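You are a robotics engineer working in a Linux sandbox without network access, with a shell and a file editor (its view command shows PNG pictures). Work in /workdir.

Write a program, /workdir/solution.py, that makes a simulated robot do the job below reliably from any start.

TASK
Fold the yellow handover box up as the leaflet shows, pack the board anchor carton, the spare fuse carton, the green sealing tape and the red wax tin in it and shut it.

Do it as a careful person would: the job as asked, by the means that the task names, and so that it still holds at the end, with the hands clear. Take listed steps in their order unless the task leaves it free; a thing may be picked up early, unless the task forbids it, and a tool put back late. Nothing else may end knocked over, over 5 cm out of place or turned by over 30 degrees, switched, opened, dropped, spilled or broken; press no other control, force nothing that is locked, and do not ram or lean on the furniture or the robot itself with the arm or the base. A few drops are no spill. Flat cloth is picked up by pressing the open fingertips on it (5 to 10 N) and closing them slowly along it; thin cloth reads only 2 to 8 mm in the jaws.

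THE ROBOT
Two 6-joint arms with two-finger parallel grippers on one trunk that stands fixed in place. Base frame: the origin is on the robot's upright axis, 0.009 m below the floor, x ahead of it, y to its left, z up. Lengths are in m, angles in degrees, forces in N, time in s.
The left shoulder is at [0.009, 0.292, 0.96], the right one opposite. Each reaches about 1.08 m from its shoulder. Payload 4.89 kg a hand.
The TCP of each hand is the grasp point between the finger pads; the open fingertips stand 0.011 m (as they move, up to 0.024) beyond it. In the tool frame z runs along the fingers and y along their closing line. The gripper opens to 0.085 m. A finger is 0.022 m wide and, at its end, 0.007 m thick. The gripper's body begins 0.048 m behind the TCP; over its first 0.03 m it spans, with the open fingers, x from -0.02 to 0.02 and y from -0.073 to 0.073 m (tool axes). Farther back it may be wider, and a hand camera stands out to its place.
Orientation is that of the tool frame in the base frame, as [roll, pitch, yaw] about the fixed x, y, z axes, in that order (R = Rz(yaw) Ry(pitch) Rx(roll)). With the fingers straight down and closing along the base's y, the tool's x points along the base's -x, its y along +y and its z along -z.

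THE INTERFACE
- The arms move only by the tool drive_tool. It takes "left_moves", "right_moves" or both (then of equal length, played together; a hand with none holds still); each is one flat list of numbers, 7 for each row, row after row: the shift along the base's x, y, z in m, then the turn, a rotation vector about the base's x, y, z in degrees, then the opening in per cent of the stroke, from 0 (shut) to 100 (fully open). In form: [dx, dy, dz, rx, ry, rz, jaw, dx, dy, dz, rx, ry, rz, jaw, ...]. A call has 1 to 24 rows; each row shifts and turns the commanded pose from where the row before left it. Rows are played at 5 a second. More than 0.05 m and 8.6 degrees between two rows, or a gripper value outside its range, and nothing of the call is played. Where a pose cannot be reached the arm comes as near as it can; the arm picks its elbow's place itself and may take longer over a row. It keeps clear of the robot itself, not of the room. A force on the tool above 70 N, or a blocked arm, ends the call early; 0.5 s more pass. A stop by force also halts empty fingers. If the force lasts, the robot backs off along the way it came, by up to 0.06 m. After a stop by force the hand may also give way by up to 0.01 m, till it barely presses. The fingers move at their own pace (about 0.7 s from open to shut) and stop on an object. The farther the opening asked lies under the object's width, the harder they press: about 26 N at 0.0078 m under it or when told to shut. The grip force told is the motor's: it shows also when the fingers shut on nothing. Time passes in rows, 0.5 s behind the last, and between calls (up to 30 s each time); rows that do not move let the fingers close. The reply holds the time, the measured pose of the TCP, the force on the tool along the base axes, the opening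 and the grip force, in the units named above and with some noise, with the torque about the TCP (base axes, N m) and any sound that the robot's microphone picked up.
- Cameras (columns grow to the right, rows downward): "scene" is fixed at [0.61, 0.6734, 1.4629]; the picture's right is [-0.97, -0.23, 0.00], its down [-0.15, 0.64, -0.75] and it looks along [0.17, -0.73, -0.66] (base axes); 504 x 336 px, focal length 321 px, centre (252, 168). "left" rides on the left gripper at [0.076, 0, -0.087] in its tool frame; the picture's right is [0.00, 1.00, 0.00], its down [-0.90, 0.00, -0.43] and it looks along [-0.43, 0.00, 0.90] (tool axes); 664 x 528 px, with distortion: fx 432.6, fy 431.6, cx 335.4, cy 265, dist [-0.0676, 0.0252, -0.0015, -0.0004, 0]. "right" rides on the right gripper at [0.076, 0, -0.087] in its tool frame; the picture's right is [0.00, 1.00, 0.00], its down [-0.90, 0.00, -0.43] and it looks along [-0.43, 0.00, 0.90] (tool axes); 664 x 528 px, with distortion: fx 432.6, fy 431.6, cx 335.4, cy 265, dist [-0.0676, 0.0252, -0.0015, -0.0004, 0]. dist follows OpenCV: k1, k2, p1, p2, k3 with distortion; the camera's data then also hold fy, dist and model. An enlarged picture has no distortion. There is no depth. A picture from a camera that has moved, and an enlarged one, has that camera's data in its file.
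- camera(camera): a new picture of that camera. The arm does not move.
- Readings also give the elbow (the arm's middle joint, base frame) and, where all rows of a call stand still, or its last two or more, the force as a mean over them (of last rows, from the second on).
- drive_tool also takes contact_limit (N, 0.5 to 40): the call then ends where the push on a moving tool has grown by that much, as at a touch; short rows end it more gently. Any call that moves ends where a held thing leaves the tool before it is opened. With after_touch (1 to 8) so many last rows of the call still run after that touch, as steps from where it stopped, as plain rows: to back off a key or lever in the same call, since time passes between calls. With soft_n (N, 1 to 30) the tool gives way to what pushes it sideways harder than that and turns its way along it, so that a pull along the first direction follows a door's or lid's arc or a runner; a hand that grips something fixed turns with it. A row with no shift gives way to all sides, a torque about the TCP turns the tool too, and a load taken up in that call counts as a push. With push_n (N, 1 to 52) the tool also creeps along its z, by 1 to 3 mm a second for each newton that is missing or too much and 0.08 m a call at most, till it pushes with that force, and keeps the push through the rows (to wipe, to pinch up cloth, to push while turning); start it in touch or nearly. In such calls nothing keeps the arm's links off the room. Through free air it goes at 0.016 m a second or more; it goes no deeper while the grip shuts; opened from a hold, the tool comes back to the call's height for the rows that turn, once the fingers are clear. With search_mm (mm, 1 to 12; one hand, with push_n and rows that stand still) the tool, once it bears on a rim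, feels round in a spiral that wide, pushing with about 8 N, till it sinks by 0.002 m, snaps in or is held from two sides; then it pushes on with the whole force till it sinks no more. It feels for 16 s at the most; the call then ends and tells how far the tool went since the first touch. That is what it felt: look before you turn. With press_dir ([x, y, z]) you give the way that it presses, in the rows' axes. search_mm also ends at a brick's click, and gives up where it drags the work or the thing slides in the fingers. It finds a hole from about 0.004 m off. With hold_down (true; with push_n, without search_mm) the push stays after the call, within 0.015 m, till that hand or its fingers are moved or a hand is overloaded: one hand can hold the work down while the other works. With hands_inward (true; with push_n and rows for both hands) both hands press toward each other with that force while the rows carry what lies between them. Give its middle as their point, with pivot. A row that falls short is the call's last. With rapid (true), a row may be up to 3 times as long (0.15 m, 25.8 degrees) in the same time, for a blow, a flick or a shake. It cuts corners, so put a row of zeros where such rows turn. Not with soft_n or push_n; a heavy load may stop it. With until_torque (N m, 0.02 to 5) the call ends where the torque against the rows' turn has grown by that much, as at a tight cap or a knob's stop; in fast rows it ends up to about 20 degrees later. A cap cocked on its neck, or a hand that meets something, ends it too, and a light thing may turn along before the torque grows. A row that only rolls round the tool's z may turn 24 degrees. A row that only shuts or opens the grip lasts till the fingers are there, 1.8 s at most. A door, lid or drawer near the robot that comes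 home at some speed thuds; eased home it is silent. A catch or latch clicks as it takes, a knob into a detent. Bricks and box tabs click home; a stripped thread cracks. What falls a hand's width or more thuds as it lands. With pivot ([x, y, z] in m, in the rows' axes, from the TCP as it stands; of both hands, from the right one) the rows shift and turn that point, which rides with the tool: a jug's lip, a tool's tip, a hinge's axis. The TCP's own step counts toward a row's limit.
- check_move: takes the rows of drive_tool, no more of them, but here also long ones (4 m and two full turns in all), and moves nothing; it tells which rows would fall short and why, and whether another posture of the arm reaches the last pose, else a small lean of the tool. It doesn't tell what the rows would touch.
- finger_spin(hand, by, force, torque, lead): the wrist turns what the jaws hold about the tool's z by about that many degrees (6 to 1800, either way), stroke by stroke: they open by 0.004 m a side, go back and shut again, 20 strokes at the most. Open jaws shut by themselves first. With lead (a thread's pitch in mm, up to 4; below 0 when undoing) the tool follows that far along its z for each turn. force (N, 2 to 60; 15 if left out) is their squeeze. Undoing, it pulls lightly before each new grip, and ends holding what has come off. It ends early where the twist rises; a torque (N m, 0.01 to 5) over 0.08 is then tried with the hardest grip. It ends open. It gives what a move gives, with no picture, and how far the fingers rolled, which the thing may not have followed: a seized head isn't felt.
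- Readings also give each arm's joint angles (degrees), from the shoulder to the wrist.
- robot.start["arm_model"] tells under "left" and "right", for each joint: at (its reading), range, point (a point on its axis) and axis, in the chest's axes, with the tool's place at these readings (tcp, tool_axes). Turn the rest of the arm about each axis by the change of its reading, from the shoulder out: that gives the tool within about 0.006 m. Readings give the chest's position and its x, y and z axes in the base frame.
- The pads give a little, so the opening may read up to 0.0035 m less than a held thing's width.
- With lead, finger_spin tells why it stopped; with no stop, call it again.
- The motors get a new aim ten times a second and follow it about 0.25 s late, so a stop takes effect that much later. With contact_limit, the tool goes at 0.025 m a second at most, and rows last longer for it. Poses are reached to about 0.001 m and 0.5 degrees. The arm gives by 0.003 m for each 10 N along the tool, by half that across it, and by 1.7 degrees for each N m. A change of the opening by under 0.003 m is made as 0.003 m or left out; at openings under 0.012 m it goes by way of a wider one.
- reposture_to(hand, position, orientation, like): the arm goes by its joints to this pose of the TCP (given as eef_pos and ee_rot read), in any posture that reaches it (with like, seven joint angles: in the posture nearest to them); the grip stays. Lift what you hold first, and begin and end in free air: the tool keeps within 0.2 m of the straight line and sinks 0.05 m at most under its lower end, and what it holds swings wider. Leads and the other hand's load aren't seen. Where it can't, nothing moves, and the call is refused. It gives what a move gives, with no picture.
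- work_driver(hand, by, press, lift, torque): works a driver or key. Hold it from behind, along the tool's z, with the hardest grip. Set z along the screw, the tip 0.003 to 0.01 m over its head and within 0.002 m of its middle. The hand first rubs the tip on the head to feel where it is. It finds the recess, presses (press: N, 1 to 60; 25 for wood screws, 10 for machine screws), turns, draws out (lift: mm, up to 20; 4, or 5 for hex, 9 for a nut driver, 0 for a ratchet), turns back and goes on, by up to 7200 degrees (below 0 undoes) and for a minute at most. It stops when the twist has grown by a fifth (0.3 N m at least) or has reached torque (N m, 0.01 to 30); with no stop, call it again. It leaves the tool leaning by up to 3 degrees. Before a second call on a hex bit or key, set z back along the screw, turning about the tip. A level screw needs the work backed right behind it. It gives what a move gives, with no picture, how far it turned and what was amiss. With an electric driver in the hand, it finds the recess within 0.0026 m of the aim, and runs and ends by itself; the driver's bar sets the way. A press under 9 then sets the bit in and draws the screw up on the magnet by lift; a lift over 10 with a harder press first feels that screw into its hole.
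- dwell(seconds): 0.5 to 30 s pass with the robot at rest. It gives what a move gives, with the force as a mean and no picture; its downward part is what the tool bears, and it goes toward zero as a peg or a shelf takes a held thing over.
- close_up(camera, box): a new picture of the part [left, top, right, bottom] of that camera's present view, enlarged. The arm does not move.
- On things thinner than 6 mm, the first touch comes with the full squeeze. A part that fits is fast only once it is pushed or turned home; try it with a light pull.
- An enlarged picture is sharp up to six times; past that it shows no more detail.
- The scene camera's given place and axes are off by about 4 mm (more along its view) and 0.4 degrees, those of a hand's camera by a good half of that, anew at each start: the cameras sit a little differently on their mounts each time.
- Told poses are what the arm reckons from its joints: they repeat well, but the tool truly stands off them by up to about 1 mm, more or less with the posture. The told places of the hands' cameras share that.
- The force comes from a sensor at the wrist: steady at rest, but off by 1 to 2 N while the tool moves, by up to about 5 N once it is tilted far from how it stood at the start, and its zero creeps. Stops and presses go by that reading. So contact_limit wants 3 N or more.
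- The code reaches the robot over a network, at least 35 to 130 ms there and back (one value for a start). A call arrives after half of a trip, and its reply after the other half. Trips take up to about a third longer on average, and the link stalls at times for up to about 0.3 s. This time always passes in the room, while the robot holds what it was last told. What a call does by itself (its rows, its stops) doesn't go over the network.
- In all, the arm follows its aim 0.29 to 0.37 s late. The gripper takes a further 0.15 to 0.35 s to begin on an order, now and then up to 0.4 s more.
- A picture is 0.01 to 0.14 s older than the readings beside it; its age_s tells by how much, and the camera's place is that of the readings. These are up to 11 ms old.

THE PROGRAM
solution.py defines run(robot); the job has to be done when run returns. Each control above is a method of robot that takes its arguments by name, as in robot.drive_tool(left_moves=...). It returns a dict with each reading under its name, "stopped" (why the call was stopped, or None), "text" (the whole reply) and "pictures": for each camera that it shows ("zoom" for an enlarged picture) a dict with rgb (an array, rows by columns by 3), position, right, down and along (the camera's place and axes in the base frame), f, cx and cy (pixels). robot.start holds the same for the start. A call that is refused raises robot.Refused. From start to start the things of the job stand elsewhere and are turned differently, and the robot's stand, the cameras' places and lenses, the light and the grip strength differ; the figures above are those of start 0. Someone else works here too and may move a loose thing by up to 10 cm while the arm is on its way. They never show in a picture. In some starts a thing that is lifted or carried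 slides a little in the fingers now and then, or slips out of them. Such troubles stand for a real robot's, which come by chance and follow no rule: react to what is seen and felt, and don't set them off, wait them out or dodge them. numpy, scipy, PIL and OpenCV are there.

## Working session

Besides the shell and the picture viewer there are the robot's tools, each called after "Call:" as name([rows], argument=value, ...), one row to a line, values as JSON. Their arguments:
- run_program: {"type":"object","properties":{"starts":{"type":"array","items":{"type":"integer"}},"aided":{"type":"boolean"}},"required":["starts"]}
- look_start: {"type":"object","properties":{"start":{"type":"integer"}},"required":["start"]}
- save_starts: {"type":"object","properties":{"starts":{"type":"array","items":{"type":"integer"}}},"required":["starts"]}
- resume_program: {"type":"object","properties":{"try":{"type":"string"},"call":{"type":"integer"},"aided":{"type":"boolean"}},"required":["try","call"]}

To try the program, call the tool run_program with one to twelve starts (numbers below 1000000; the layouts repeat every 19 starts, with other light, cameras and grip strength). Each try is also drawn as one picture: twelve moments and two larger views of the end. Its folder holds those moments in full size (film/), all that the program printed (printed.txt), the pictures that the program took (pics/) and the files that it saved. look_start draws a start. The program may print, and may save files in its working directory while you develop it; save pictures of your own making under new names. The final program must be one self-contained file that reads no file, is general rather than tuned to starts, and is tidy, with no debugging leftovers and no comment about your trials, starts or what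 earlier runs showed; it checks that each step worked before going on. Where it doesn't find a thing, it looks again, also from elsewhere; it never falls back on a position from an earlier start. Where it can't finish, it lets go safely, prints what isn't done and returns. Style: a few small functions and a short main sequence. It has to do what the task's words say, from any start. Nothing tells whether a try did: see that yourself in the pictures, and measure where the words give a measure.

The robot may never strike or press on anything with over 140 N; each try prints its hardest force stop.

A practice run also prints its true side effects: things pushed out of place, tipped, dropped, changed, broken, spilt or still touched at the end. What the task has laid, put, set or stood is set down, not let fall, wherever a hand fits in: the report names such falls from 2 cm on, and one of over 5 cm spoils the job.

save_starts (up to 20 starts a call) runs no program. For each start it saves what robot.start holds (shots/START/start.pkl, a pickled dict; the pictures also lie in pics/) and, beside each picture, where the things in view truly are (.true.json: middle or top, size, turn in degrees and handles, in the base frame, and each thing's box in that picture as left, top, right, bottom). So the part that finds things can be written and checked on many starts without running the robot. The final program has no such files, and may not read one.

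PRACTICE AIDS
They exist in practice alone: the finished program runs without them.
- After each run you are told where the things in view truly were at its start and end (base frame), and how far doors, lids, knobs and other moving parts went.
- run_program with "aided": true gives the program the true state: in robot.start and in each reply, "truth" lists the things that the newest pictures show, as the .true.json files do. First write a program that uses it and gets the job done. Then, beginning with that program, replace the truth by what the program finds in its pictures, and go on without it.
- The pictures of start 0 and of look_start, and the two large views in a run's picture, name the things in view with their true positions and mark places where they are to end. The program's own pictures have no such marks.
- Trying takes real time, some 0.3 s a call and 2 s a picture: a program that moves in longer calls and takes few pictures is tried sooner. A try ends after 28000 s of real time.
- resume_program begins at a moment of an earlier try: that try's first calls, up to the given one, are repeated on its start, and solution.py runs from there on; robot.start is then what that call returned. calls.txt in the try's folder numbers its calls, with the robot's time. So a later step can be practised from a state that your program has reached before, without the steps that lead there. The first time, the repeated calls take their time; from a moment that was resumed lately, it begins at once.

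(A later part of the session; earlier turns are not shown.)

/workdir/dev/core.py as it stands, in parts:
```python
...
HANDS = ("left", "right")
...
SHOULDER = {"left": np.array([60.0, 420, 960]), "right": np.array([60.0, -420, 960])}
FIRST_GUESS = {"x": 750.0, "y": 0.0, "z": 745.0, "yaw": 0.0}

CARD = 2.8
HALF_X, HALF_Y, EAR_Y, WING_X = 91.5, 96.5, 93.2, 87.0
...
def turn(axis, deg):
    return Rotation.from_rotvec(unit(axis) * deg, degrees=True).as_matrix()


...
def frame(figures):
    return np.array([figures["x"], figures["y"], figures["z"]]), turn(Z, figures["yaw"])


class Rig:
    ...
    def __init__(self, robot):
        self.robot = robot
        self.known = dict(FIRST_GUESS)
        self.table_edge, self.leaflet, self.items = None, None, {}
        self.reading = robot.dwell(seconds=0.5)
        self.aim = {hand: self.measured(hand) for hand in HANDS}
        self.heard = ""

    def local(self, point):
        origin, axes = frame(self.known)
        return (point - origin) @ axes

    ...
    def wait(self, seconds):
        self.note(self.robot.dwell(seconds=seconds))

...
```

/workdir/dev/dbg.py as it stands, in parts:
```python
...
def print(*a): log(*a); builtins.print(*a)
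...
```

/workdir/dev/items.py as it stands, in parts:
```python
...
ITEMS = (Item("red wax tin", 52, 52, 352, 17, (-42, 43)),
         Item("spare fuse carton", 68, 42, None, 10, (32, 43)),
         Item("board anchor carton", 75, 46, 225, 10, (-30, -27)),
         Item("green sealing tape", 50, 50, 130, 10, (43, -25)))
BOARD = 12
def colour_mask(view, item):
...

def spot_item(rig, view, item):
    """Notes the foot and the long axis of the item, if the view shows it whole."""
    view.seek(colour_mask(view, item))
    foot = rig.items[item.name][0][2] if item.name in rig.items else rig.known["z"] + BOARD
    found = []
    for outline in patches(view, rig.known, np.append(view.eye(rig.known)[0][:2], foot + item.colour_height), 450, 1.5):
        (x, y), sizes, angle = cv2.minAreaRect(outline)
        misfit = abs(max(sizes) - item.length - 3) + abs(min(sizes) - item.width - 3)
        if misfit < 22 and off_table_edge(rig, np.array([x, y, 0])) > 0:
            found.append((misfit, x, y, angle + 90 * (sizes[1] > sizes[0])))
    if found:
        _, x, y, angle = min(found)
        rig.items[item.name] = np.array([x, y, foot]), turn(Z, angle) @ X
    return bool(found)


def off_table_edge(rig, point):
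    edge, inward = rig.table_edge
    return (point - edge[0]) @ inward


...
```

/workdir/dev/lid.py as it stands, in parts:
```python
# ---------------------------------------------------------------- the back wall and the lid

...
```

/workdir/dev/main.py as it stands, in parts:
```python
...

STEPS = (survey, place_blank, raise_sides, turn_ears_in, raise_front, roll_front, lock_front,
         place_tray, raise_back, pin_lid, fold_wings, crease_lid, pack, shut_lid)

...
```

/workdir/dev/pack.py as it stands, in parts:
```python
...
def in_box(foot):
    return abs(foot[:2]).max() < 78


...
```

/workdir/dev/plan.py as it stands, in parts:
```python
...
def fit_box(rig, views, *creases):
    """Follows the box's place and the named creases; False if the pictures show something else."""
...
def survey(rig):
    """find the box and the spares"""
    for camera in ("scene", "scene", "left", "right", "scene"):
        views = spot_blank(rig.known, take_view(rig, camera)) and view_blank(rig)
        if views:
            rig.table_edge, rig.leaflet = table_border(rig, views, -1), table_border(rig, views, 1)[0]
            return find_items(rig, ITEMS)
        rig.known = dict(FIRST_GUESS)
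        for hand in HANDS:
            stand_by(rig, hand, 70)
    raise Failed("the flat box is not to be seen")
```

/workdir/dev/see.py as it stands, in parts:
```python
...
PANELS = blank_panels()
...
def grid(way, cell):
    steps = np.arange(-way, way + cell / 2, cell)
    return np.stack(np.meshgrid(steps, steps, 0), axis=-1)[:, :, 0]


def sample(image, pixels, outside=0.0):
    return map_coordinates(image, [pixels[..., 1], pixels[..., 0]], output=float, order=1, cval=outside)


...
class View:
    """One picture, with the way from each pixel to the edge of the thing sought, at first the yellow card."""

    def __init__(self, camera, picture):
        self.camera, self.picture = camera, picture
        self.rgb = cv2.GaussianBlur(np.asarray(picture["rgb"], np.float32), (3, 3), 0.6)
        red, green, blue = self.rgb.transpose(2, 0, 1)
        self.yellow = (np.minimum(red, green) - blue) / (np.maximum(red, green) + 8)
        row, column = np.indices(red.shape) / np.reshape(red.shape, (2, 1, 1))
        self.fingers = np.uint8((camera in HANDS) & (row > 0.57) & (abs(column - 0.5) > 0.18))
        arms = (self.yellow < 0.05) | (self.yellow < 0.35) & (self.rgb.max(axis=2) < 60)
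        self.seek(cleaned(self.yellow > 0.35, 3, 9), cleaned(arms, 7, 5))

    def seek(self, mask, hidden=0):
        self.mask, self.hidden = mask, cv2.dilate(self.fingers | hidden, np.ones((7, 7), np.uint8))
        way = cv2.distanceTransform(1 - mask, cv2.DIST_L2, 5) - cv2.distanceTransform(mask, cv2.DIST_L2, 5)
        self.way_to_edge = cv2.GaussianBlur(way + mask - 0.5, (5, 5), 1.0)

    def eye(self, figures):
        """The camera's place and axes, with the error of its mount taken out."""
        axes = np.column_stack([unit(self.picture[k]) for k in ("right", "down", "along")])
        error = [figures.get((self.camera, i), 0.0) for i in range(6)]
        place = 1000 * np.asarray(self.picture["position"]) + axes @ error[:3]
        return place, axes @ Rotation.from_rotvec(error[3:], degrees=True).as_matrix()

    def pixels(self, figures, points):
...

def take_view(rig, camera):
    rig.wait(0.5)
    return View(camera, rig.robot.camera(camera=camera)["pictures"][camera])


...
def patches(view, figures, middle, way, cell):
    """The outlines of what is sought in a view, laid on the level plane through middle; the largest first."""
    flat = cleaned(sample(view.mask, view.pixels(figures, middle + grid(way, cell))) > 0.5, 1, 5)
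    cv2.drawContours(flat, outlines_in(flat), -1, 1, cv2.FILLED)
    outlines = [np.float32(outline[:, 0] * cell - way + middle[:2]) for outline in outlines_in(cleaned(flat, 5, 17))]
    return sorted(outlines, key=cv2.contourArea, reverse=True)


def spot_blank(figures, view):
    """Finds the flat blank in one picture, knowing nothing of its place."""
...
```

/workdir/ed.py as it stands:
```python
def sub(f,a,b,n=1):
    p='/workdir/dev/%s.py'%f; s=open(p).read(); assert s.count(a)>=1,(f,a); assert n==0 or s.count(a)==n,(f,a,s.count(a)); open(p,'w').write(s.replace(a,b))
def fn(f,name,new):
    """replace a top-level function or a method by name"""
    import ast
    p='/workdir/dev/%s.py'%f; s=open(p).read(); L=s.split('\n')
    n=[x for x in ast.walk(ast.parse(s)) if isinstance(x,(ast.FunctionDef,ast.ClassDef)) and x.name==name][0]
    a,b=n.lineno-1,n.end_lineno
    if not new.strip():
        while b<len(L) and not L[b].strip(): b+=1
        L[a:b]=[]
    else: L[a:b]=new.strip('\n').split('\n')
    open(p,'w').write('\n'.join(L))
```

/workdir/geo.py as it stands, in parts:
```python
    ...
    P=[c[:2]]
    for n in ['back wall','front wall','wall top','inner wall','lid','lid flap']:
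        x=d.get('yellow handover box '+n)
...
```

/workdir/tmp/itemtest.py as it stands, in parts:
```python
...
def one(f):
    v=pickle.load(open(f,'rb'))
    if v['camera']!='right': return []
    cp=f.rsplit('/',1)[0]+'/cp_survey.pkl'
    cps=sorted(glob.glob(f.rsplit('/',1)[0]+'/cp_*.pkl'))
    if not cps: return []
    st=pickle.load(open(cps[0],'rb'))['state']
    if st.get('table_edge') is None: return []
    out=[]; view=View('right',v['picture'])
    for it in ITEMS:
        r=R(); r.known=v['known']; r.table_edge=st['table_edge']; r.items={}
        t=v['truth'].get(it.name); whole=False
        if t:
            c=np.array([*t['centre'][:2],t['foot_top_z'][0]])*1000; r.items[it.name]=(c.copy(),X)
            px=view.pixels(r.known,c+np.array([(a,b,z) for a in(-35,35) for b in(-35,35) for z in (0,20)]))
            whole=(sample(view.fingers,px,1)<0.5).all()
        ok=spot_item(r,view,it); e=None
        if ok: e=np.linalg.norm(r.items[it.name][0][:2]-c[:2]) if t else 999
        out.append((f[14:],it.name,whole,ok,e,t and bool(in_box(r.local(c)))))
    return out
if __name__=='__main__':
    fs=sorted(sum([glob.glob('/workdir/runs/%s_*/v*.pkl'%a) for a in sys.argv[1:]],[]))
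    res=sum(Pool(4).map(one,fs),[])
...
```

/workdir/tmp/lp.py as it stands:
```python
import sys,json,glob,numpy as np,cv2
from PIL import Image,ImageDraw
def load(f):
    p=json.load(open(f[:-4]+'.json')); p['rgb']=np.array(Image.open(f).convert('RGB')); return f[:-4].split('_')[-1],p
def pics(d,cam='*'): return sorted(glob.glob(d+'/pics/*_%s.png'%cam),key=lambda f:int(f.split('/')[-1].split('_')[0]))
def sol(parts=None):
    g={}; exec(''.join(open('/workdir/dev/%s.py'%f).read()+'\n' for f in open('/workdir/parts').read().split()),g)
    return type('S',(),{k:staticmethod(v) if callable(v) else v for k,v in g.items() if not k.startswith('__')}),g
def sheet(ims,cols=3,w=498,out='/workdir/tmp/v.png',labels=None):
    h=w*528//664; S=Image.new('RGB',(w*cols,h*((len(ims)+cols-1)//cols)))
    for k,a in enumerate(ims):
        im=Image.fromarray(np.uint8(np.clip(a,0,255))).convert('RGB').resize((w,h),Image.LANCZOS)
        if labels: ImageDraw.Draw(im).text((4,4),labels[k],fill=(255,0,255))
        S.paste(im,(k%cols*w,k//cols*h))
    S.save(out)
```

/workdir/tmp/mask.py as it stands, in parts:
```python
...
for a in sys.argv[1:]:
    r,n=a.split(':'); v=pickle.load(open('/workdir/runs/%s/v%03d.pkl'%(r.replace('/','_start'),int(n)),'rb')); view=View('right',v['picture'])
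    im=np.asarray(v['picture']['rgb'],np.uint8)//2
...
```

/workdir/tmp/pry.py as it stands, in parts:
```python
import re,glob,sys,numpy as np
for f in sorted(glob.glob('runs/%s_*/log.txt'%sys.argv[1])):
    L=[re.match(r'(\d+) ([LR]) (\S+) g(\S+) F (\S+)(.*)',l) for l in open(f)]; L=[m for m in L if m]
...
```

Call:
save_starts(starts=[220,221,222,223,224,225,226,227,228,229,230,231,232,233,234,235,236,237,238,239])

```text
shots/220: start.pkl, pics/000_scene.true.json, pics/000_right.true.json, pics/000_left.true.json
shots/221: start.pkl, pics/000_scene.true.json, pics/000_right.true.json, pics/000_left.true.json
shots/222: start.pkl, pics/000_scene.true.json, pics/000_right.true.json, pics/000_left.true.json
shots/223: start.pkl, pics/000_scene.true.json, pics/000_right.true.json, pics/000_left.true.json
shots/224: start.pkl, pics/000_scene.true.json, pics/000_right.true.json, pics/000_left.true.json
shots/225: start.pkl, pics/000_scene.true.json, pics/000_right.true.json, pics/000_left.true.json
shots/226: start.pkl, pics/000_scene.true.json, pics/000_right.true.json, pics/000_left.true.json
shots/227: start.pkl, pics/000_scene.true.json, pics/000_right.true.json, pics/000_left.true.json
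shots/228: start.pkl, pics/000_scene.true.json, pics/000_right.true.json, pics/000_left.true.json
shots/229: start.pkl, pics/000_scene.true.json, pics/000_right.true.json, pics/000_left.true.json
shots/230: start.pkl, pics/000_scene.true.json, pics/000_right.true.json, pics/000_left.true.json
shots/231: start.pkl, pics/000_scene.true.json, pics/000_right.true.json, pics/000_left.true.json
shots/232: start.pkl, pics/000_scene.true.json, pics/000_right.true.json, pics/000_left.true.json
shots/233: start.pkl, pics/000_scene.true.json, pics/000_right.true.json, pics/000_left.true.json
shots/234: start.pkl, pics/000_scene.true.json, pics/000_right.true.json, pics/000_left.true.json
shots/235: start.pkl, pics/000_scene.true.json, pics/000_right.true.json, pics/000_left.true.json
shots/236: start.pkl, pics/000_scene.true.json, pics/000_right.true.json, pics/000_left.true.json
shots/237: start.pkl, pics/000_scene.true.json, pics/000_right.true.json, pics/000_left.true.json
shots/238: start.pkl, pics/000_scene.true.json, pics/000_right.true.json, pics/000_left.true.json
shots/239: start.pkl, pics/000_scene.true.json, pics/000_right.true.json, pics/000_left.true.json
```

Call:
save_starts(starts=[240,241,242,243,244,245,246,247,248,249,250,251,252,253,254,255,256,257,258,259])

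```text
shots/240: start.pkl, pics/000_scene.true.json, pics/000_right.true.json, pics/000_left.true.json
shots/241: start.pkl, pics/000_scene.true.json, pics/000_right.true.json, pics/000_left.true.json
shots/242: start.pkl, pics/000_scene.true.json, pics/000_right.true.json, pics/000_left.true.json
shots/243: start.pkl, pics/000_scene.true.json, pics/000_right.true.json, pics/000_left.true.json
shots/244: start.pkl, pics/000_scene.true.json, pics/000_right.true.json, pics/000_left.true.json
shots/245: start.pkl, pics/000_scene.true.json, pics/000_right.true.json, pics/000_left.true.json
shots/246: start.pkl, pics/000_scene.true.json, pics/000_right.true.json, pics/000_left.true.json
shots/247: start.pkl, pics/000_scene.true.json, pics/000_right.true.json, pics/000_left.true.json
shots/248: start.pkl, pics/000_scene.true.json, pics/000_right.true.json, pics/000_left.true.json
shots/249: start.pkl, pics/000_scene.true.json, pics/000_right.true.json, pics/000_left.true.json
shots/250: start.pkl, pics/000_scene.true.json, pics/000_right.true.json, pics/000_left.true.json
shots/251: start.pkl, pics/000_scene.true.json, pics/000_right.true.json, pics/000_left.true.json
shots/252: start.pkl, pics/000_scene.true.json, pics/000_right.true.json, pics/000_left.true.json
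shots/253: start.pkl, pics/000_scene.true.json, pics/000_right.true.json, pics/000_left.true.json
shots/254: start.pkl, pics/000_scene.true.json, pics/000_right.true.json, pics/000_left.true.json
shots/255: start.pkl, pics/000_scene.true.json, pics/000_right.true.json, pics/000_left.true.json
shots/256: start.pkl, pics/000_scene.true.json, pics/000_right.true.json, pics/000_left.true.json
shots/257: start.pkl, pics/000_scene.true.json, pics/000_right.true.json, pics/000_left.true.json
shots/258: start.pkl, pics/000_scene.true.json, pics/000_right.true.json, pics/000_left.true.json
shots/259: start.pkl, pics/000_scene.true.json, pics/000_right.true.json, pics/000_left.true.json
```

Call:
save_starts(starts=[260,261,262,263,264,265,266,267,268,269,270,271,272,273,274,275,276,277,278,279])

```text
shots/260: start.pkl, pics/000_scene.true.json, pics/000_right.true.json, pics/000_left.true.json
shots/261: start.pkl, pics/000_scene.true.json, pics/000_right.true.json, pics/000_left.true.json
shots/262: start.pkl, pics/000_scene.true.json, pics/000_right.true.json, pics/000_left.true.json
shots/263: start.pkl, pics/000_scene.true.json, pics/000_right.true.json, pics/000_left.true.json
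shots/264: start.pkl, pics/000_scene.true.json, pics/000_right.true.json, pics/000_left.true.json
shots/265: start.pkl, pics/000_scene.true.json, pics/000_right.true.json, pics/000_left.true.json
shots/266: start.pkl, pics/000_scene.true.json, pics/000_right.true.json, pics/000_left.true.json
shots/267: start.pkl, pics/000_scene.true.json, pics/000_right.true.json, pics/000_left.true.json
shots/268: start.pkl, pics/000_scene.true.json, pics/000_right.true.json, pics/000_left.true.json
shots/269: start.pkl, pics/000_scene.true.json, pics/000_right.true.json, pics/000_left.true.json
shots/270: start.pkl, pics/000_scene.true.json, pics/000_right.true.json, pics/000_left.true.json
shots/271: start.pkl, pics/000_scene.true.json, pics/000_right.true.json, pics/000_left.true.json
shots/272: start.pkl, pics/000_scene.true.json, pics/000_right.true.json, pics/000_left.true.json
shots/273: start.pkl, pics/000_scene.true.json, pics/000_right.true.json, pics/000_left.true.json
shots/274: start.pkl, pics/000_scene.true.json, pics/000_right.true.json, pics/000_left.true.json
shots/275: start.pkl, pics/000_scene.true.json, pics/000_right.true.json, pics/000_left.true.json
shots/276: start.pkl, pics/000_scene.true.json, pics/000_right.true.json, pics/000_left.true.json
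shots/277: start.pkl, pics/000_scene.true.json, pics/000_right.true.json, pics/000_left.true.json
shots/278: start.pkl, pics/000_scene.true.json, pics/000_right.true.json, pics/000_left.true.json
shots/279: start.pkl, pics/000_scene.true.json, pics/000_right.true.json, pics/000_left.true.json
```

Call:
save_starts(starts=[280,281,282,283,284,285,286,287,288,289,290,291,292,293,294,295,296,297,298,299])

```text
shots/280: start.pkl, pics/000_scene.true.json, pics/000_right.true.json, pics/000_left.true.json
shots/281: start.pkl, pics/000_scene.true.json, pics/000_right.true.json, pics/000_left.true.json
shots/282: start.pkl, pics/000_scene.true.json, pics/000_right.true.json, pics/000_left.true.json
shots/283: start.pkl, pics/000_scene.true.json, pics/000_right.true.json, pics/000_left.true.json
shots/284: start.pkl, pics/000_scene.true.json, pics/000_right.true.json, pics/000_left.true.json
shots/285: start.pkl, pics/000_scene.true.json, pics/000_right.true.json, pics/000_left.true.json
shots/286: start.pkl, pics/000_scene.true.json, pics/000_right.true.json, pics/000_left.true.json
shots/287: start.pkl, pics/000_scene.true.json, pics/000_right.true.json, pics/000_left.true.json
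shots/288: start.pkl, pics/000_scene.true.json, pics/000_right.true.json, pics/000_left.true.json
shots/289: start.pkl, pics/000_scene.true.json, pics/000_right.true.json, pics/000_left.true.json
shots/290: start.pkl, pics/000_scene.true.json, pics/000_right.true.json, pics/000_left.true.json
shots/291: start.pkl, pics/000_scene.true.json, pics/000_right.true.json, pics/000_left.true.json
shots/292: start.pkl, pics/000_scene.true.json, pics/000_right.true.json, pics/000_left.true.json
shots/293: start.pkl, pics/000_scene.true.json, pics/000_right.true.json, pics/000_left.true.json
shots/294: start.pkl, pics/000_scene.true.json, pics/000_right.true.json, pics/000_left.true.json
shots/295: start.pkl, pics/000_scene.true.json, pics/000_right.true.json, pics/000_left.true.json
shots/296: start.pkl, pics/000_scene.true.json, pics/000_right.true.json, pics/000_left.true.json
shots/297: start.pkl, pics/000_scene.true.json, pics/000_right.true.json, pics/000_left.true.json
shots/298: start.pkl, pics/000_scene.true.json, pics/000_right.true.json, pics/000_left.true.json
shots/299: start.pkl, pics/000_scene.true.json, pics/000_right.true.json, pics/000_left.true.json
```

```bash
cd /workdir && cp -r dev old/dev6 && python3 - <<'E'
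from ed import *
sub('see','''    def __init__(self, camera, picture):
        self.camera, self.picture = camera, picture
        self.rgb = cv2.GaussianBlur(np.asarray(picture["rgb"], np.float32), (3, 3), 0.6)
''','''    def __init__(self, camera, picture, gains=1.0):
        self.camera, self.picture = camera, picture
        self.rgb = cv2.GaussianBlur(np.float32(np.asarray(picture["rgb"]) * gains), (3, 3), 0.6)
''')
sub('see','''def take_view(rig, camera):
    rig.wait(0.5)
    return View(camera, rig.robot.camera(camera=camera)["pictures"][camera])
''','''def white_balance(picture):
    """The gains that give the open fingers, in the lower corners of a hand's picture, their own warm grey."""
    corners = np.roll(picture["rgb"], 90, axis=1)[-60:, :180]
    gains = FINGER_TINT / corners.mean(axis=(0, 1))
    return gains / gains.mean()


def take_view(rig, camera):
    rig.wait(0.5)
    return View(camera, rig.robot.camera(camera=camera)["pictures"][camera], rig.gains.get(camera, 1.0))
''')
sub('core','''FIRST_GUESS = {"x": 750.0, "y": 0.0, "z": 745.0, "yaw": 0.0}
''','''FIRST_GUESS = {"x": 750.0, "y": 0.0, "z": 745.0, "yaw": 0.0}
FINGER_TINT = (1.06, 1.0, 0.92)
''')
sub('core','''        self.table_edge, self.leaflet, self.items = None, None, {}
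''','''        self.table_edge, self.leaflet, self.items, self.gains = None, None, {}, {}
''')
sub('plan','''    """find the box and the spares"""
''','''    """find the box and the spares"""
    rig.gains = {hand: white_balance(rig.robot.start["pictures"][hand]) for hand in HANDS}
''')
E
cat > tmp/wb.py <<'E'
import sys,pickle; sys.path.insert(0,'tmp')
from lp import *
from multiprocessing import Pool
S,g=sol()
class R(g['Rig']):
    def __init__(s): pass
def one(n):
    st=pickle.load(open('shots/%d/start.pkl'%n,'rb')); P=st['pictures']
    out=dict(n=n,open=min(st['left_opening'],st['right_opening']))
    k=dict(S.FIRST_GUESS); out['blank']=S.spot_blank(k,S.View('scene',P['scene']))
    T={t['name']:t for c in ('scene','right') for t in json.load(open('shots/%d/pics/000_%s.true.json'%(n,c)))}
    b=T['yellow handover box']; out['berr']=np.hypot(k['x']-1000*b['centre'][0],k['y']-1000*b['centre'][1])
    for h in S.HANDS: out[h]=S.white_balance(P[h]); out[h+'med']=np.median(P[h]['rgb'].max(axis=2))
    for wb in (0,1):
        v=S.View('right',P['right'],out['right'] if wb else 1.0)
        for it in S.ITEMS:
            t=T.get(it.name)
            if not t: continue
            c=np.array([*t['centre'][:2],t['foot_top_z'][0]])*1000
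            r=R(); r.known=k; r.table_edge=(np.zeros((1,3)),S.X); r.items={it.name:(c.copy(),S.X)}
            px=v.pixels(k,c+np.array([(a,b,z) for a in(-38,38) for b in(-38,38) for z in (0,20)]))
            if (S.sample(v.fingers,px,1)<0.5).all():
                ok=S.spot_item(r,v,it); out[wb,it.name]=np.linalg.norm(r.items[it.name][0][:2]-c[:2]) if ok else -1
    out['k']=k
    return out
if __name__=='__main__':
    ns=sorted(int(d.split('/')[1]) for d in glob.glob('shots/*'))
    res=Pool(2).map(one,ns); pickle.dump(res,open('tmp/wb.pkl','wb'))
    print('n',len(res),'open',min(r['open'] for r in res),'blank fails',[(r['n'],r['blank'],round(r['berr'])) for r in res if not r['blank'] or r['berr']>25])
    for h in S.HANDS:
        G=np.array([r[h] for r in res]); print(h,G.min(0).round(2),G.max(0).round(2),G.mean(0).round(2),np.percentile([r[h+'med'] for r in res],[0,5,50,95,100]))
    for wb in (0,1):
        for it in S.ITEMS:
            rr=[(r['n'],r[wb,it.name]) for r in res if (wb,it.name) in r]
            print(wb,it.name,len(rr),'miss',[n for n,e in rr if e<0],'bad',[(n,round(e)) for n,e in rr if e>14])
E
time python3 tmp/wb.py
```

```text
multiprocessing.pool.RemoteTraceback: 
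"""
Traceback (most recent call last):
  File "/workdir/tmp/wb.py", line 11, in one
    T={t['name']:t for c in ('scene','right') for t in json.load(open('shots/%d/pics/000_%s.true.json'%(n,c)))}
       ~^^^^^^^^
TypeError: string indices must be integers, not 'str'
"""

The above exception was the direct cause of the following exception:

Traceback (most recent call last):
  File "/workdir/tmp/wb.py", line 28, in <module>
    res=Pool(2).map(one,ns); pickle.dump(res,open('tmp/wb.pkl','wb'))
TypeError: string indices must be integers, not 'str'

real	0m4.277s
user	0m6.418s
sys	0m0.684s
```

```bash
cd /workdir && head -c 400 shots/220/pics/000_right.true.json; python3 -c "
import json; print(list(json.load(open('shots/220/pics/000_right.true.json'))))"
```

```text
{"time_s": 0.0, "things": [{"name": "yellow handover box", "centre": [0.766, 0.308, 0.755], "size": [0.183, 0.193, 0.003], "yaw": 20.0, "tilt": 0, "foot_top_z": [0.754, 0.757], "box": [609, 285, 676, 418]}, {"name": "board anchor carton", "centre": [0.851, -0.175, 0.776], "size": [0.075, 0.046, 0.021], "yaw": -120.0, "tilt": 0, "foot_top_z": [0.766, 0.787], "box": [253, 382, 328, 442]}, {"name": "['time_s', 'things']
```

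```bash
cd /workdir && sed -i "s/%(n,c)))}/%(n,c)))['things']}/" tmp/wb.py && time python3 tmp/wb.py
```

```text
n 138 open 0.085 blank fails []
left [0.88 0.97 0.88] [1.13 1.04 1.12] [0.99 1.   1.01] [109.  121.  142.5 174.  204. ]
right [0.88 0.96 0.9 ] [1.14 1.03 1.11] [1.01 1.   0.99] [106.   112.85 141.   172.45 190.  ]
0 red wax tin 73 miss [203, 211, 222, 230, 235, 273, 299] bad []
0 spare fuse carton 63 miss [6, 27, 230, 244, 293, 299] bad [(209, 316), (211, 487), (212, 410), (241, 450), (268, 518), (279, 404)]
0 board anchor carton 64 miss [15, 17, 26, 36, 203, 204, 212, 242, 249, 261, 266, 283, 299] bad [(230, 18), (268, 17)]
0 green sealing tape 62 miss [15, 17, 34, 36, 230, 243, 248, 264, 266, 283, 299] bad []
1 red wax tin 73 miss [203, 211, 222, 230, 235, 273, 299] bad []
1 spare fuse carton 63 miss [217, 230] bad [(209, 316), (211, 487), (212, 410), (228, 319), (241, 450), (268, 518), (279, 404)]
1 board anchor carton 64 miss [15, 17, 26, 36, 203, 204, 212, 242, 249, 258, 261, 266, 283, 299] bad [(230, 18), (268, 17)]
1 green sealing tape 62 miss [15, 17, 34, 36, 230, 243, 248, 264, 266, 283, 299] bad []
real	1m14.788s
user	2m5.269s
sys	0m14.848s
```

```bash
cd /workdir && python3 - <<'E'
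import sys; sys.path.insert(0,'tmp')
from lp import *
ns=[203,211,222,230,299,15,209,212,241,268,217,228]
sheet([load('shots/%d/pics/000_right.png'%n)[1]['rgb'] for n in ns],4,400,labels=[str(n) for n in ns])
E
```

```text
(no output)
```

View /workdir/tmp/v.png

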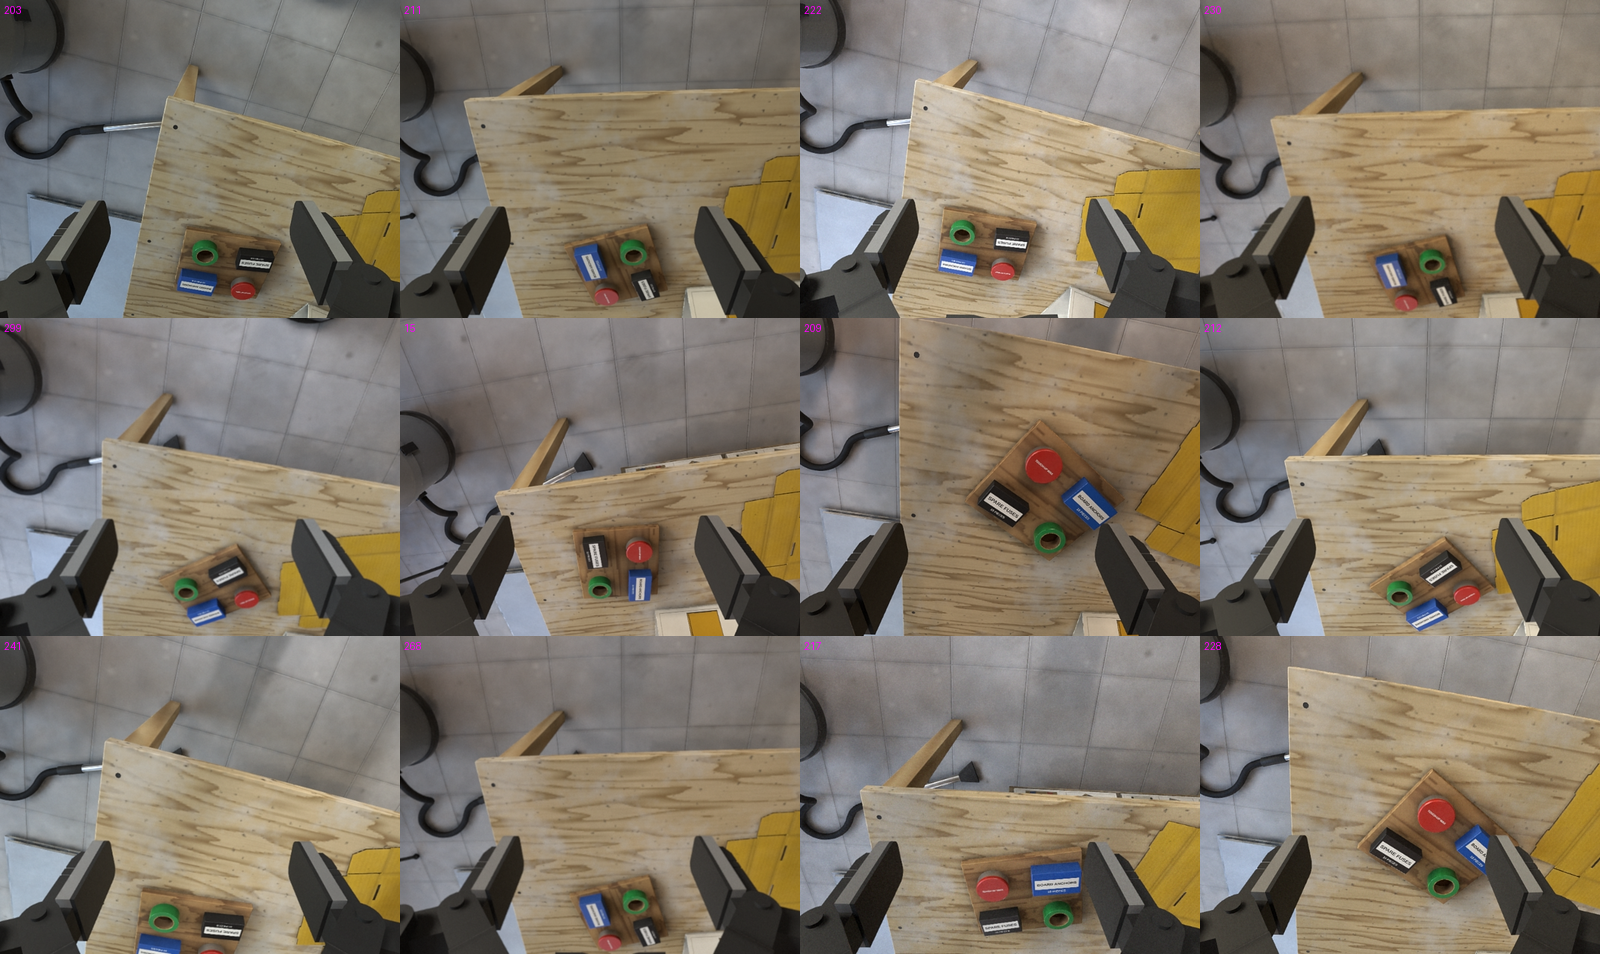

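```bash
cd /workdir && python3 - <<'E'
from ed import *
fn('items','spot_item','''
def spot_item(rig, view, item):
    """Notes the foot and the long axis of the item, if the view shows it whole, with wood or card around it."""
    view.seek(colour_mask(view, item))
    foot = rig.items[item.name][0][2] if item.name in rig.items else rig.known["z"] + BOARD
    level, found = foot + item.colour_height, []
    for outline in patches(view, rig.known, np.append(view.eye(rig.known)[0][:2], level), 450, 1.5):
        (x, y), sizes, angle = cv2.minAreaRect(outline)
        misfit = abs(max(sizes) - item.length - 3) + abs(min(sizes) - item.width - 3)
        ground = sample(view.yellow, view.pixels(rig.known, grid(70, 5) + (x, y, level)))
        if misfit < 22 and np.mean(ground > 0.09) > 0.25 and off_table_edge(rig, np.array([x, y, 0])) > 0:
            found.append((misfit, x, y, angle + 90 * (sizes[1] > sizes[0])))
    if found:
        _, x, y, angle = min(found)
        rig.items[item.name] = np.array([x, y, foot]), turn(Z, angle) @ X
    return bool(found)
''')
E
cat > tmp/itemtest2.py <<'E'
import sys,glob,pickle,numpy as np
sys.path.insert(0,'/workdir/tmp')
from lp import load
from multiprocessing import Pool
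src=''.join(open('/workdir/dev/%s.py'%f).read()+'\n' for f in open('/workdir/parts').read().split())
src=src.replace("            found.append((misfit,","            GR.append(np.mean(ground > 0.09)); found.append((misfit,"); GR=[]; exec(src)
cv2.setNumThreads(1)
class R(Rig):
    def __init__(s): pass
VAR={'plain':(1,1,1),'warm':(1.05,1,0.95),'cold':(0.95,1,1.05),'green':(0.97,1.02,0.97),'mag':(1.03,0.98,1.03)}
def one(a):
    f,var,med=a
    v=pickle.load(open(f,'rb')); d=f.rsplit('/',1)[0]
    if v['camera']!='right': return []
    cps=sorted(glob.glob(d+'/cp_*.pkl'))
    if not cps: return []
    st=pickle.load(open(cps[0],'rb'))['state']
    if st.get('table_edge') is None: return []
    p0=load(d+'/pics/000_right.png')[1]; e=med/np.median(p0['rgb'].max(axis=2)) if med else 1
    pic={**v['picture'],'rgb':np.clip(np.asarray(v['picture']['rgb'])*e,0,255)}
    out=[]; view=View('right',pic,white_balance(p0)*VAR[var])
    for it in ITEMS:
        r=R(); r.known=v['known']; r.table_edge=st['table_edge']; r.items={}
        t=v['truth'].get(it.name); whole=False
        if t:
            c=np.array([*t['centre'][:2],t['foot_top_z'][0]])*1000; r.items[it.name]=(c.copy(),X)
            px=view.pixels(r.known,c+np.array([(a,b,z) for a in(-35,35) for b in(-35,35) for z in (0,20)]))
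            w=view.eye(r.known)[0]-c
            whole=(sample(view.fingers,px,1)<0.5).all() and np.hypot(*w[:2])<0.6*w[2]
        if not whole and (var,med)!=('plain',0): continue
        GR.clear(); ok=spot_item(r,view,it); e=None
        if ok: e=np.linalg.norm(r.items[it.name][0][:2]-c[:2]) if t else 999
        out.append((f[14:],it.name,whole,ok,e,t and bool(in_box(r.local(c))),max(GR+[0])))
    return out
if __name__=='__main__':
    fs=sorted(sum([glob.glob('/workdir/runs/%s_*/v*.pkl'%a) for a in ('047','049','051')],[]))
    for a in sys.argv[1:]:
        var,med=a.split(':'); print('==',a)
        res=sum(Pool(2).map(one,[(f,var,int(med)) for f in fs]),[])
        for it in ITEMS:
          for inb in (False,True):
            rr=[r for r in res if r[1]==it.name and bool(r[5])==inb]; w=[r for r in rr if r[2]]
            print(it.name.split()[1],'box' if inb else 'out',len(w),'missed',sum(not r[3] for r in w),[r[0][:-4].replace('_start','/') for r in w if not r[3]][:5],'err %.1f'%max([r[4] for r in w if r[3]]+[0]),'ground %.2f'%min([r[6] for r in w if r[3]]+[1]),'bad',[(r[0][:-4],round(r[4])) for r in rr if r[3] and r[4]>12][:6],flush=True)
E
time python3 tmp/itemtest2.py plain:0 warm:200 cold:200 cold:100 warm:100
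```

```text
== plain:0
wax out 59 missed 0 [] err 2.4 ground 0.63 bad []
wax box 76 missed 0 [] err 3.2 ground 0.64 bad []
fuse out 78 missed 0 [] err 5.0 ground 0.61 bad [('047_start11/v388', 23), ('047_start11/v505', 22), ('047_start3/v528', 14), ('047_start6/v319', 19), ('047_start6/v337', 12), ('047_start9/v336', 13)]
fuse box 36 missed 0 [] err 3.4 ground 0.75 bad [('047_start3/v669', 12), ('047_start9/v618', 15), ('049_start13/v567', 14), ('049_start16/v677', 13), ('049_start5/v625', 14), ('051_start28/v644', 14)]
anchor out 69 missed 0 [] err 5.6 ground 0.59 bad [('047_start11/v014', 24), ('047_start6/v319', 25), ('047_start6/v337', 21), ('047_start6/v386', 24), ('047_start6/v485', 23), ('047_start6/v520', 22)]
anchor box 42 missed 0 [] err 6.4 ground 0.63 bad []
sealing out 68 missed 0 [] err 5.2 ground 0.68 bad []
sealing box 24 missed 0 [] err 5.1 ground 0.76 bad []
== warm:200
wax out 59 missed 0 [] err 2.3 ground 0.71 bad []
wax box 76 missed 0 [] err 4.3 ground 0.70 bad []
fuse out 78 missed 0 [] err 7.1 ground 0.67 bad []
fuse box 36 missed 1 ['047/6/v621'] err 4.5 ground 0.80 bad []
anchor out 69 missed 0 [] err 5.5 ground 0.61 bad []
anchor box 42 missed 0 [] err 6.4 ground 0.68 bad []
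sealing out 68 missed 0 [] err 4.6 ground 0.70 bad []
sealing box 24 missed 0 [] err 5.1 ground 0.83 bad []
== cold:200
wax out 59 missed 0 [] err 2.4 ground 0.54 bad []
wax box 76 missed 0 [] err 3.2 ground 0.63 bad []
fuse out 78 missed 1 ['049/2/v565'] err 5.9 ground 0.58 bad []
fuse box 36 missed 0 [] err 3.9 ground 0.71 bad []
anchor out 69 missed 0 [] err 5.7 ground 0.51 bad []
anchor box 42 missed 0 [] err 5.8 ground 0.61 bad []
sealing out 68 missed 0 [] err 4.8 ground 0.63 bad []
sealing box 24 missed 0 [] err 5.1 ground 0.74 bad []
== cold:100
wax out 59 missed 0 [] err 2.4 ground 0.52 bad []
wax box 76 missed 0 [] err 3.2 ground 0.62 bad []
fuse out 78 missed 1 ['049/2/v565'] err 6.5 ground 0.57 bad []
fuse box 36 missed 0 [] err 2.5 ground 0.71 bad []
anchor out 69 missed 0 [] err 5.7 ground 0.50 bad []
anchor box 42 missed 0 [] err 6.3 ground 0.60 bad []
sealing out 68 missed 0 [] err 4.8 ground 0.61 bad []
sealing box 24 missed 0 [] err 5.0 ground 0.73 bad []
== warm:100
wax out 59 missed 0 [] err 2.4 ground 0.71 bad []
wax box 76 missed 0 [] err 4.3 ground 0.69 bad []
fuse out 78 missed 0 [] err 7.4 ground 0.62 bad []
fuse box 36 missed 0 [] err 2.8 ground 0.79 bad []
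anchor out 69 missed 0 [] err 5.5 ground 0.61 bad []
anchor box 42 missed 8 ['049/13/v533', '049/13/v558', '049/17/v592', '049/17/v617', '049/2/v611'] err 11.2 ground 0.68 bad []
sealing out 68 missed 0 [] err 4.6 ground 0.69 bad []
sealing box 24 missed 0 [] err 5.1 ground 0.84 bad []
real	3m43.837s
user	5m54.733s
sys	0m48.711s
```

```bash
cd /workdir && sed -i 's/np.mean(ground > 0.09) > 0.25/np.mean(ground > 0.09) > 0.35/' dev/items.py && python3 tmp/wb.py | grep fuse; python3 - <<'E'
import sys; sys.path.insert(0,'tmp')
from lp import *
ds=sorted(glob.glob('runs/05[28]_*')+glob.glob('runs/04[79]_*')+glob.glob('runs/051_*'))
for cam in ('left','right'):
    A=[]
    for d in ds:
        P=pics(d,cam); f=lambda p:np.array(Image.open(p).convert('RGB')).max(axis=2)
        a=f(P[0]); A.append([np.median(a),np.percentile(a,80),a.mean(),np.median([np.median(f(p)) for p in P[1::3]])])
    A=np.array(A); print(cam,A[:,3].min(),A[:,3].max(),np.std(np.log(A[:,3])).round(3),[np.std(np.log(A[:,3]/A[:,i])).round(3) for i in range(3)],A.mean(0))
E
```

```text
0 spare fuse carton 63 miss [6, 27, 211, 230, 244, 268, 293, 299] bad []
1 spare fuse carton 63 miss [211, 217, 230, 268] bad []
left 107.0 180.0 0.12 [np.float64(0.051), np.float64(0.055), np.float64(0.054)] [147.93478261 164.76086957 137.77943729 135.79347826]
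right 110.0 199.5 0.126 [np.float64(0.049), np.float64(0.052), np.float64(0.05)] [146.39130435 172.19565217 135.95859333 149.38043478]
```

```bash
cd /workdir && python3 - <<'E'
from ed import *
fn('see','white_balance','''
def white_balance(picture):
    """The gains that make a hand's picture middling bright, and the open fingers in its corners their own warm grey."""
    gains = FINGER_TINT / np.roll(picture["rgb"], 90, axis=1)[-60:, :180].mean(axis=(0, 1))
    return gains * 137 / np.max(picture["rgb"] * gains, axis=2).mean()
''')
E
cat > tmp/fittest.py <<'E'
import sys,glob,pickle,re,numpy as np
sys.path.insert(0,'/workdir/tmp')
from lp import load
from multiprocessing import Pool
src=''.join(open('/workdir/dev/%s.py'%f).read()+'\n' for f in open('/workdir/parts').read().split()); exec(src)
cv2.setNumThreads(1)
class R(Rig):
    def __init__(s): pass
def cases(d):
    out=[]; pend=[]
    for l in open(d+'/log.txt'):
        m=re.match(r'(\d+) FIT',l)
        if m and int(m[1]) not in pend: pend.append(int(m[1]))
        m=re.match(r'== checkpoint (\w+)',l)
        if m:
            st=m[1]
            for i,n in enumerate(pend):
                if st=='survey' or not glob.glob(d+'/v%03d.pkl'%n): continue
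                ns=[n-2,n] if glob.glob(d+'/v%03d.pkl'%(n-2)) else [n]
                out.append((d,st,ns,i,len(pend)))
            pend=[]
    return out
_fit=fit; Q=[]
def fit(*a):
    q=_fit(*a); Q.append(q); return q
def one(a):
    (d,st,ns,i,m),wb=a
    V=[pickle.load(open(d+'/v%03d.pkl'%n,'rb')) for n in ns]; r=R(); r.known=dict(V[-1]['known']); cr=()
    if st=='raise_sides' and i==m-1: cr=[n for n in PANELS if r.known.get(n)]
    if st in('raise_back','fold_wings','crease_lid') and len(ns)==2 or st=='shut_lid' and i==0: cr=('back','lid','flap')
    elif st in('pack','shut_lid'): cr=('back','lid')
    views=[View(v['camera'],v['picture'],white_balance(load(d+'/pics/000_%s.png'%v['camera'])[1])*wb if wb else 1.0) for v in V]
    Q.clear(); ok=fit_box(r,views,*cr); c,yaw=V[-1]['pose']; T={}
    for v in V: T.update(v['truth'])
    e=(frame(r.known)[0]-c)@frame(r.known)[1]
    ang=[r.known.get(k,0)-T[t]['now'] if t in T and k in cr else 0 for k,t in(('back','back wall'),('lid','lid'),('flap','lid flap'))]
    return (st+str(len(ns))+'c'*bool(cr)+('0' if st=='shut_lid' and i==0 else ''),d[14:].replace('_start','/')+':%d'%ns[-1],max(Q),len(Q),np.hypot(*e[:2]),abs(r.known['yaw']-yaw),abs(ang[0]),abs(ang[0]+ang[1]),abs(sum(ang)) if 'flap' in cr else 0)
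if __name__=='__main__':
    C=sum([cases(d) for a in ('047','049','051') for d in sorted(glob.glob('/workdir/runs/%s_*'%a))],[])
    if len(sys.argv)>2: C=[c for c in C if c[1] in sys.argv[2:]]
    wb={'0':0,'1':(1,1,1),'warm':(1.05,1,.95),'cold':(.95,1,1.05)}[sys.argv[1]]
    res=Pool(2).map(one,[(c,wb) for c in C],4)
    for k in dict.fromkeys(r[0] for r in res):
        rr=[r for r in res if r[0]==k]; A=np.array([r[2:] for r in rr])
        print('%-16s n%3d share min %.2f p10 %.2f mean %.2f fits %.1f'%(k,len(A),A[:,0].min(),np.percentile(A[:,0],10),A[:,0].mean(),A[:,1].mean()),' '.join('%s %.1f/%.1f'%(n,A[:,i+2].mean(),A[:,i+2].max()) for i,n in enumerate(('xy','yaw','back','lid','flap'))),min(rr,key=lambda r:r[2])[1])
E
time python3 tmp/fittest.py 0
```

```text
place_blank2     n 58 share min 0.88 p10 0.90 mean 0.92 fits 1.0 xy 0.6/1.3 yaw 0.2/0.6 back 0.0/0.0 lid 0.0/0.0 flap 0.0/0.0 047/6:73
raise_sides1     n 24 share min 0.89 p10 0.90 mean 0.94 fits 1.0 xy 0.8/1.5 yaw 0.1/0.4 back 0.0/0.0 lid 0.0/0.0 flap 0.0/0.0 047/6:85
raise_sides1c    n 24 share min 0.97 p10 0.98 mean 0.99 fits 1.0 xy 0.7/1.2 yaw 0.2/0.4 back 0.0/0.0 lid 0.0/0.0 flap 0.0/0.0 051/31:134
turn_ears_in2    n 48 share min 0.81 p10 0.87 mean 0.92 fits 1.2 xy 0.6/1.4 yaw 0.3/0.6 back 0.0/0.0 lid 0.0/0.0 flap 0.0/0.0 049/17:179
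turn_ears_in1    n 24 share min 0.81 p10 0.83 mean 0.95 fits 1.2 xy 0.8/2.3 yaw 0.2/0.5 back 0.0/0.0 lid 0.0/0.0 flap 0.0/0.0 049/17:190
raise_front1     n 24 share min 0.89 p10 0.91 mean 0.93 fits 1.0 xy 0.8/1.8 yaw 0.3/0.7 back 0.0/0.0 lid 0.0/0.0 flap 0.0/0.0 049/13:205
place_tray2      n 62 share min 0.90 p10 0.93 mean 0.96 fits 1.0 xy 0.7/1.7 yaw 0.3/0.7 back 0.0/0.0 lid 0.0/0.0 flap 0.0/0.0 051/28:355
raise_back1      n 24 share min 0.96 p10 0.97 mean 0.99 fits 1.0 xy 0.6/1.4 yaw 0.1/0.5 back 0.0/0.0 lid 0.0/0.0 flap 0.0/0.0 049/14:391
raise_back2c     n 24 share min 0.90 p10 0.92 mean 0.95 fits 1.0 xy 0.8/2.1 yaw 0.3/0.7 back 0.0/0.0 lid 1.0/2.9 flap 0.8/3.0 049/16:419
pin_lid1         n 24 share min 0.96 p10 0.97 mean 0.98 fits 1.0 xy 0.7/1.5 yaw 0.1/0.4 back 0.0/0.0 lid 0.0/0.0 flap 0.0/0.0 049/14:441
fold_wings2c     n 24 share min 0.92 p10 0.94 mean 0.98 fits 1.0 xy 0.8/1.8 yaw 0.3/0.7 back 0.0/0.0 lid 3.9/5.5 flap 3.6/5.5 051/28:552
crease_lid1      n 22 share min 0.98 p10 0.99 mean 0.99 fits 1.0 xy 0.7/2.0 yaw 0.3/0.5 back 0.0/0.0 lid 0.0/0.0 flap 0.0/0.0 047/8:496
crease_lid2c     n 22 share min 0.90 p10 0.91 mean 0.94 fits 1.0 xy 0.8/1.8 yaw 0.5/0.9 back 0.0/0.0 lid 1.6/2.8 flap 5.8/33.5 049/7:456
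pack1c           n 89 share min 0.79 p10 0.84 mean 0.90 fits 3.5 xy 1.3/3.2 yaw 0.6/1.4 back 0.0/1.8 lid 2.3/7.9 flap 0.0/0.0 051/31:605
shut_lid2c0      n 21 share min 0.82 p10 0.88 mean 0.93 fits 1.6 xy 0.8/2.2 yaw 0.4/1.1 back 0.1/3.1 lid 2.0/3.9 flap 6.3/72.4 051/28:695
shut_lid2c       n 48 share min 0.50 p10 0.92 mean 0.94 fits 2.1 xy 0.9/2.1 yaw 0.4/1.0 back 0.0/0.0 lid 5.2/42.7 flap 0.0/0.0 047/6:675
real	1m26.913s
user	2m36.624s
sys	0m7.387s
```

```bash
cd /workdir && time python3 tmp/fittest.py 1
```

```text
place_blank2     n 58 share min 0.89 p10 0.90 mean 0.92 fits 1.0 xy 0.6/1.3 yaw 0.2/0.6 back 0.0/0.0 lid 0.0/0.0 flap 0.0/0.0 049/18:73
raise_sides1     n 24 share min 0.88 p10 0.90 mean 0.94 fits 1.0 xy 0.8/1.6 yaw 0.1/0.4 back 0.0/0.0 lid 0.0/0.0 flap 0.0/0.0 049/5:89
raise_sides1c    n 24 share min 0.97 p10 0.98 mean 0.99 fits 1.0 xy 0.6/1.2 yaw 0.2/0.5 back 0.0/0.0 lid 0.0/0.0 flap 0.0/0.0 051/31:134
turn_ears_in2    n 48 share min 0.84 p10 0.87 mean 0.92 fits 1.1 xy 0.6/1.4 yaw 0.3/0.6 back 0.0/0.0 lid 0.0/0.0 flap 0.0/0.0 049/17:179
turn_ears_in1    n 24 share min 0.81 p10 0.84 mean 0.95 fits 1.2 xy 0.8/2.6 yaw 0.2/0.6 back 0.0/0.0 lid 0.0/0.0 flap 0.0/0.0 051/33:224
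raise_front1     n 24 share min 0.89 p10 0.90 mean 0.92 fits 1.0 xy 0.9/1.7 yaw 0.3/0.6 back 0.0/0.0 lid 0.0/0.0 flap 0.0/0.0 049/14:293
place_tray2      n 62 share min 0.87 p10 0.91 mean 0.96 fits 1.0 xy 0.7/1.6 yaw 0.3/0.7 back 0.0/0.0 lid 0.0/0.0 flap 0.0/0.0 049/5:314
raise_back1      n 24 share min 0.94 p10 0.97 mean 0.99 fits 1.0 xy 0.6/1.4 yaw 0.1/0.5 back 0.0/0.0 lid 0.0/0.0 flap 0.0/0.0 047/6:349
raise_back2c     n 24 share min 0.91 p10 0.93 mean 0.96 fits 1.0 xy 0.8/1.9 yaw 0.3/0.7 back 0.0/0.0 lid 1.0/2.9 flap 0.7/2.0 049/16:419
pin_lid1         n 24 share min 0.92 p10 0.95 mean 0.98 fits 1.0 xy 0.7/1.5 yaw 0.2/0.4 back 0.0/0.0 lid 0.0/0.0 flap 0.0/0.0 047/6:399
fold_wings2c     n 24 share min 0.92 p10 0.94 mean 0.98 fits 1.0 xy 0.8/1.6 yaw 0.3/0.8 back 0.0/0.0 lid 3.8/5.2 flap 3.6/6.1 049/2:498
crease_lid1      n 22 share min 0.98 p10 0.99 mean 0.99 fits 1.0 xy 0.7/1.8 yaw 0.2/0.5 back 0.0/0.0 lid 0.0/0.0 flap 0.0/0.0 047/9:529
crease_lid2c     n 22 share min 0.91 p10 0.92 mean 0.94 fits 1.0 xy 0.8/1.7 yaw 0.5/0.9 back 0.0/0.0 lid 1.7/3.4 flap 4.8/33.3 051/28:587
pack1c           n 89 share min 0.80 p10 0.84 mean 0.90 fits 3.3 xy 1.4/3.2 yaw 0.6/1.6 back 0.0/2.0 lid 2.3/7.8 flap 0.0/0.0 051/31:605
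shut_lid2c0      n 21 share min 0.78 p10 0.90 mean 0.93 fits 1.8 xy 0.8/2.3 yaw 0.4/1.1 back 0.3/7.2 lid 2.2/4.2 flap 7.8/72.2 051/28:695
shut_lid2c       n 48 share min 0.52 p10 0.93 mean 0.95 fits 2.0 xy 1.0/2.0 yaw 0.4/1.0 back 0.0/0.0 lid 5.2/42.7 flap 0.0/0.0 047/6:675
real	1m35.754s
user	2m54.615s
sys	0m7.586s
```

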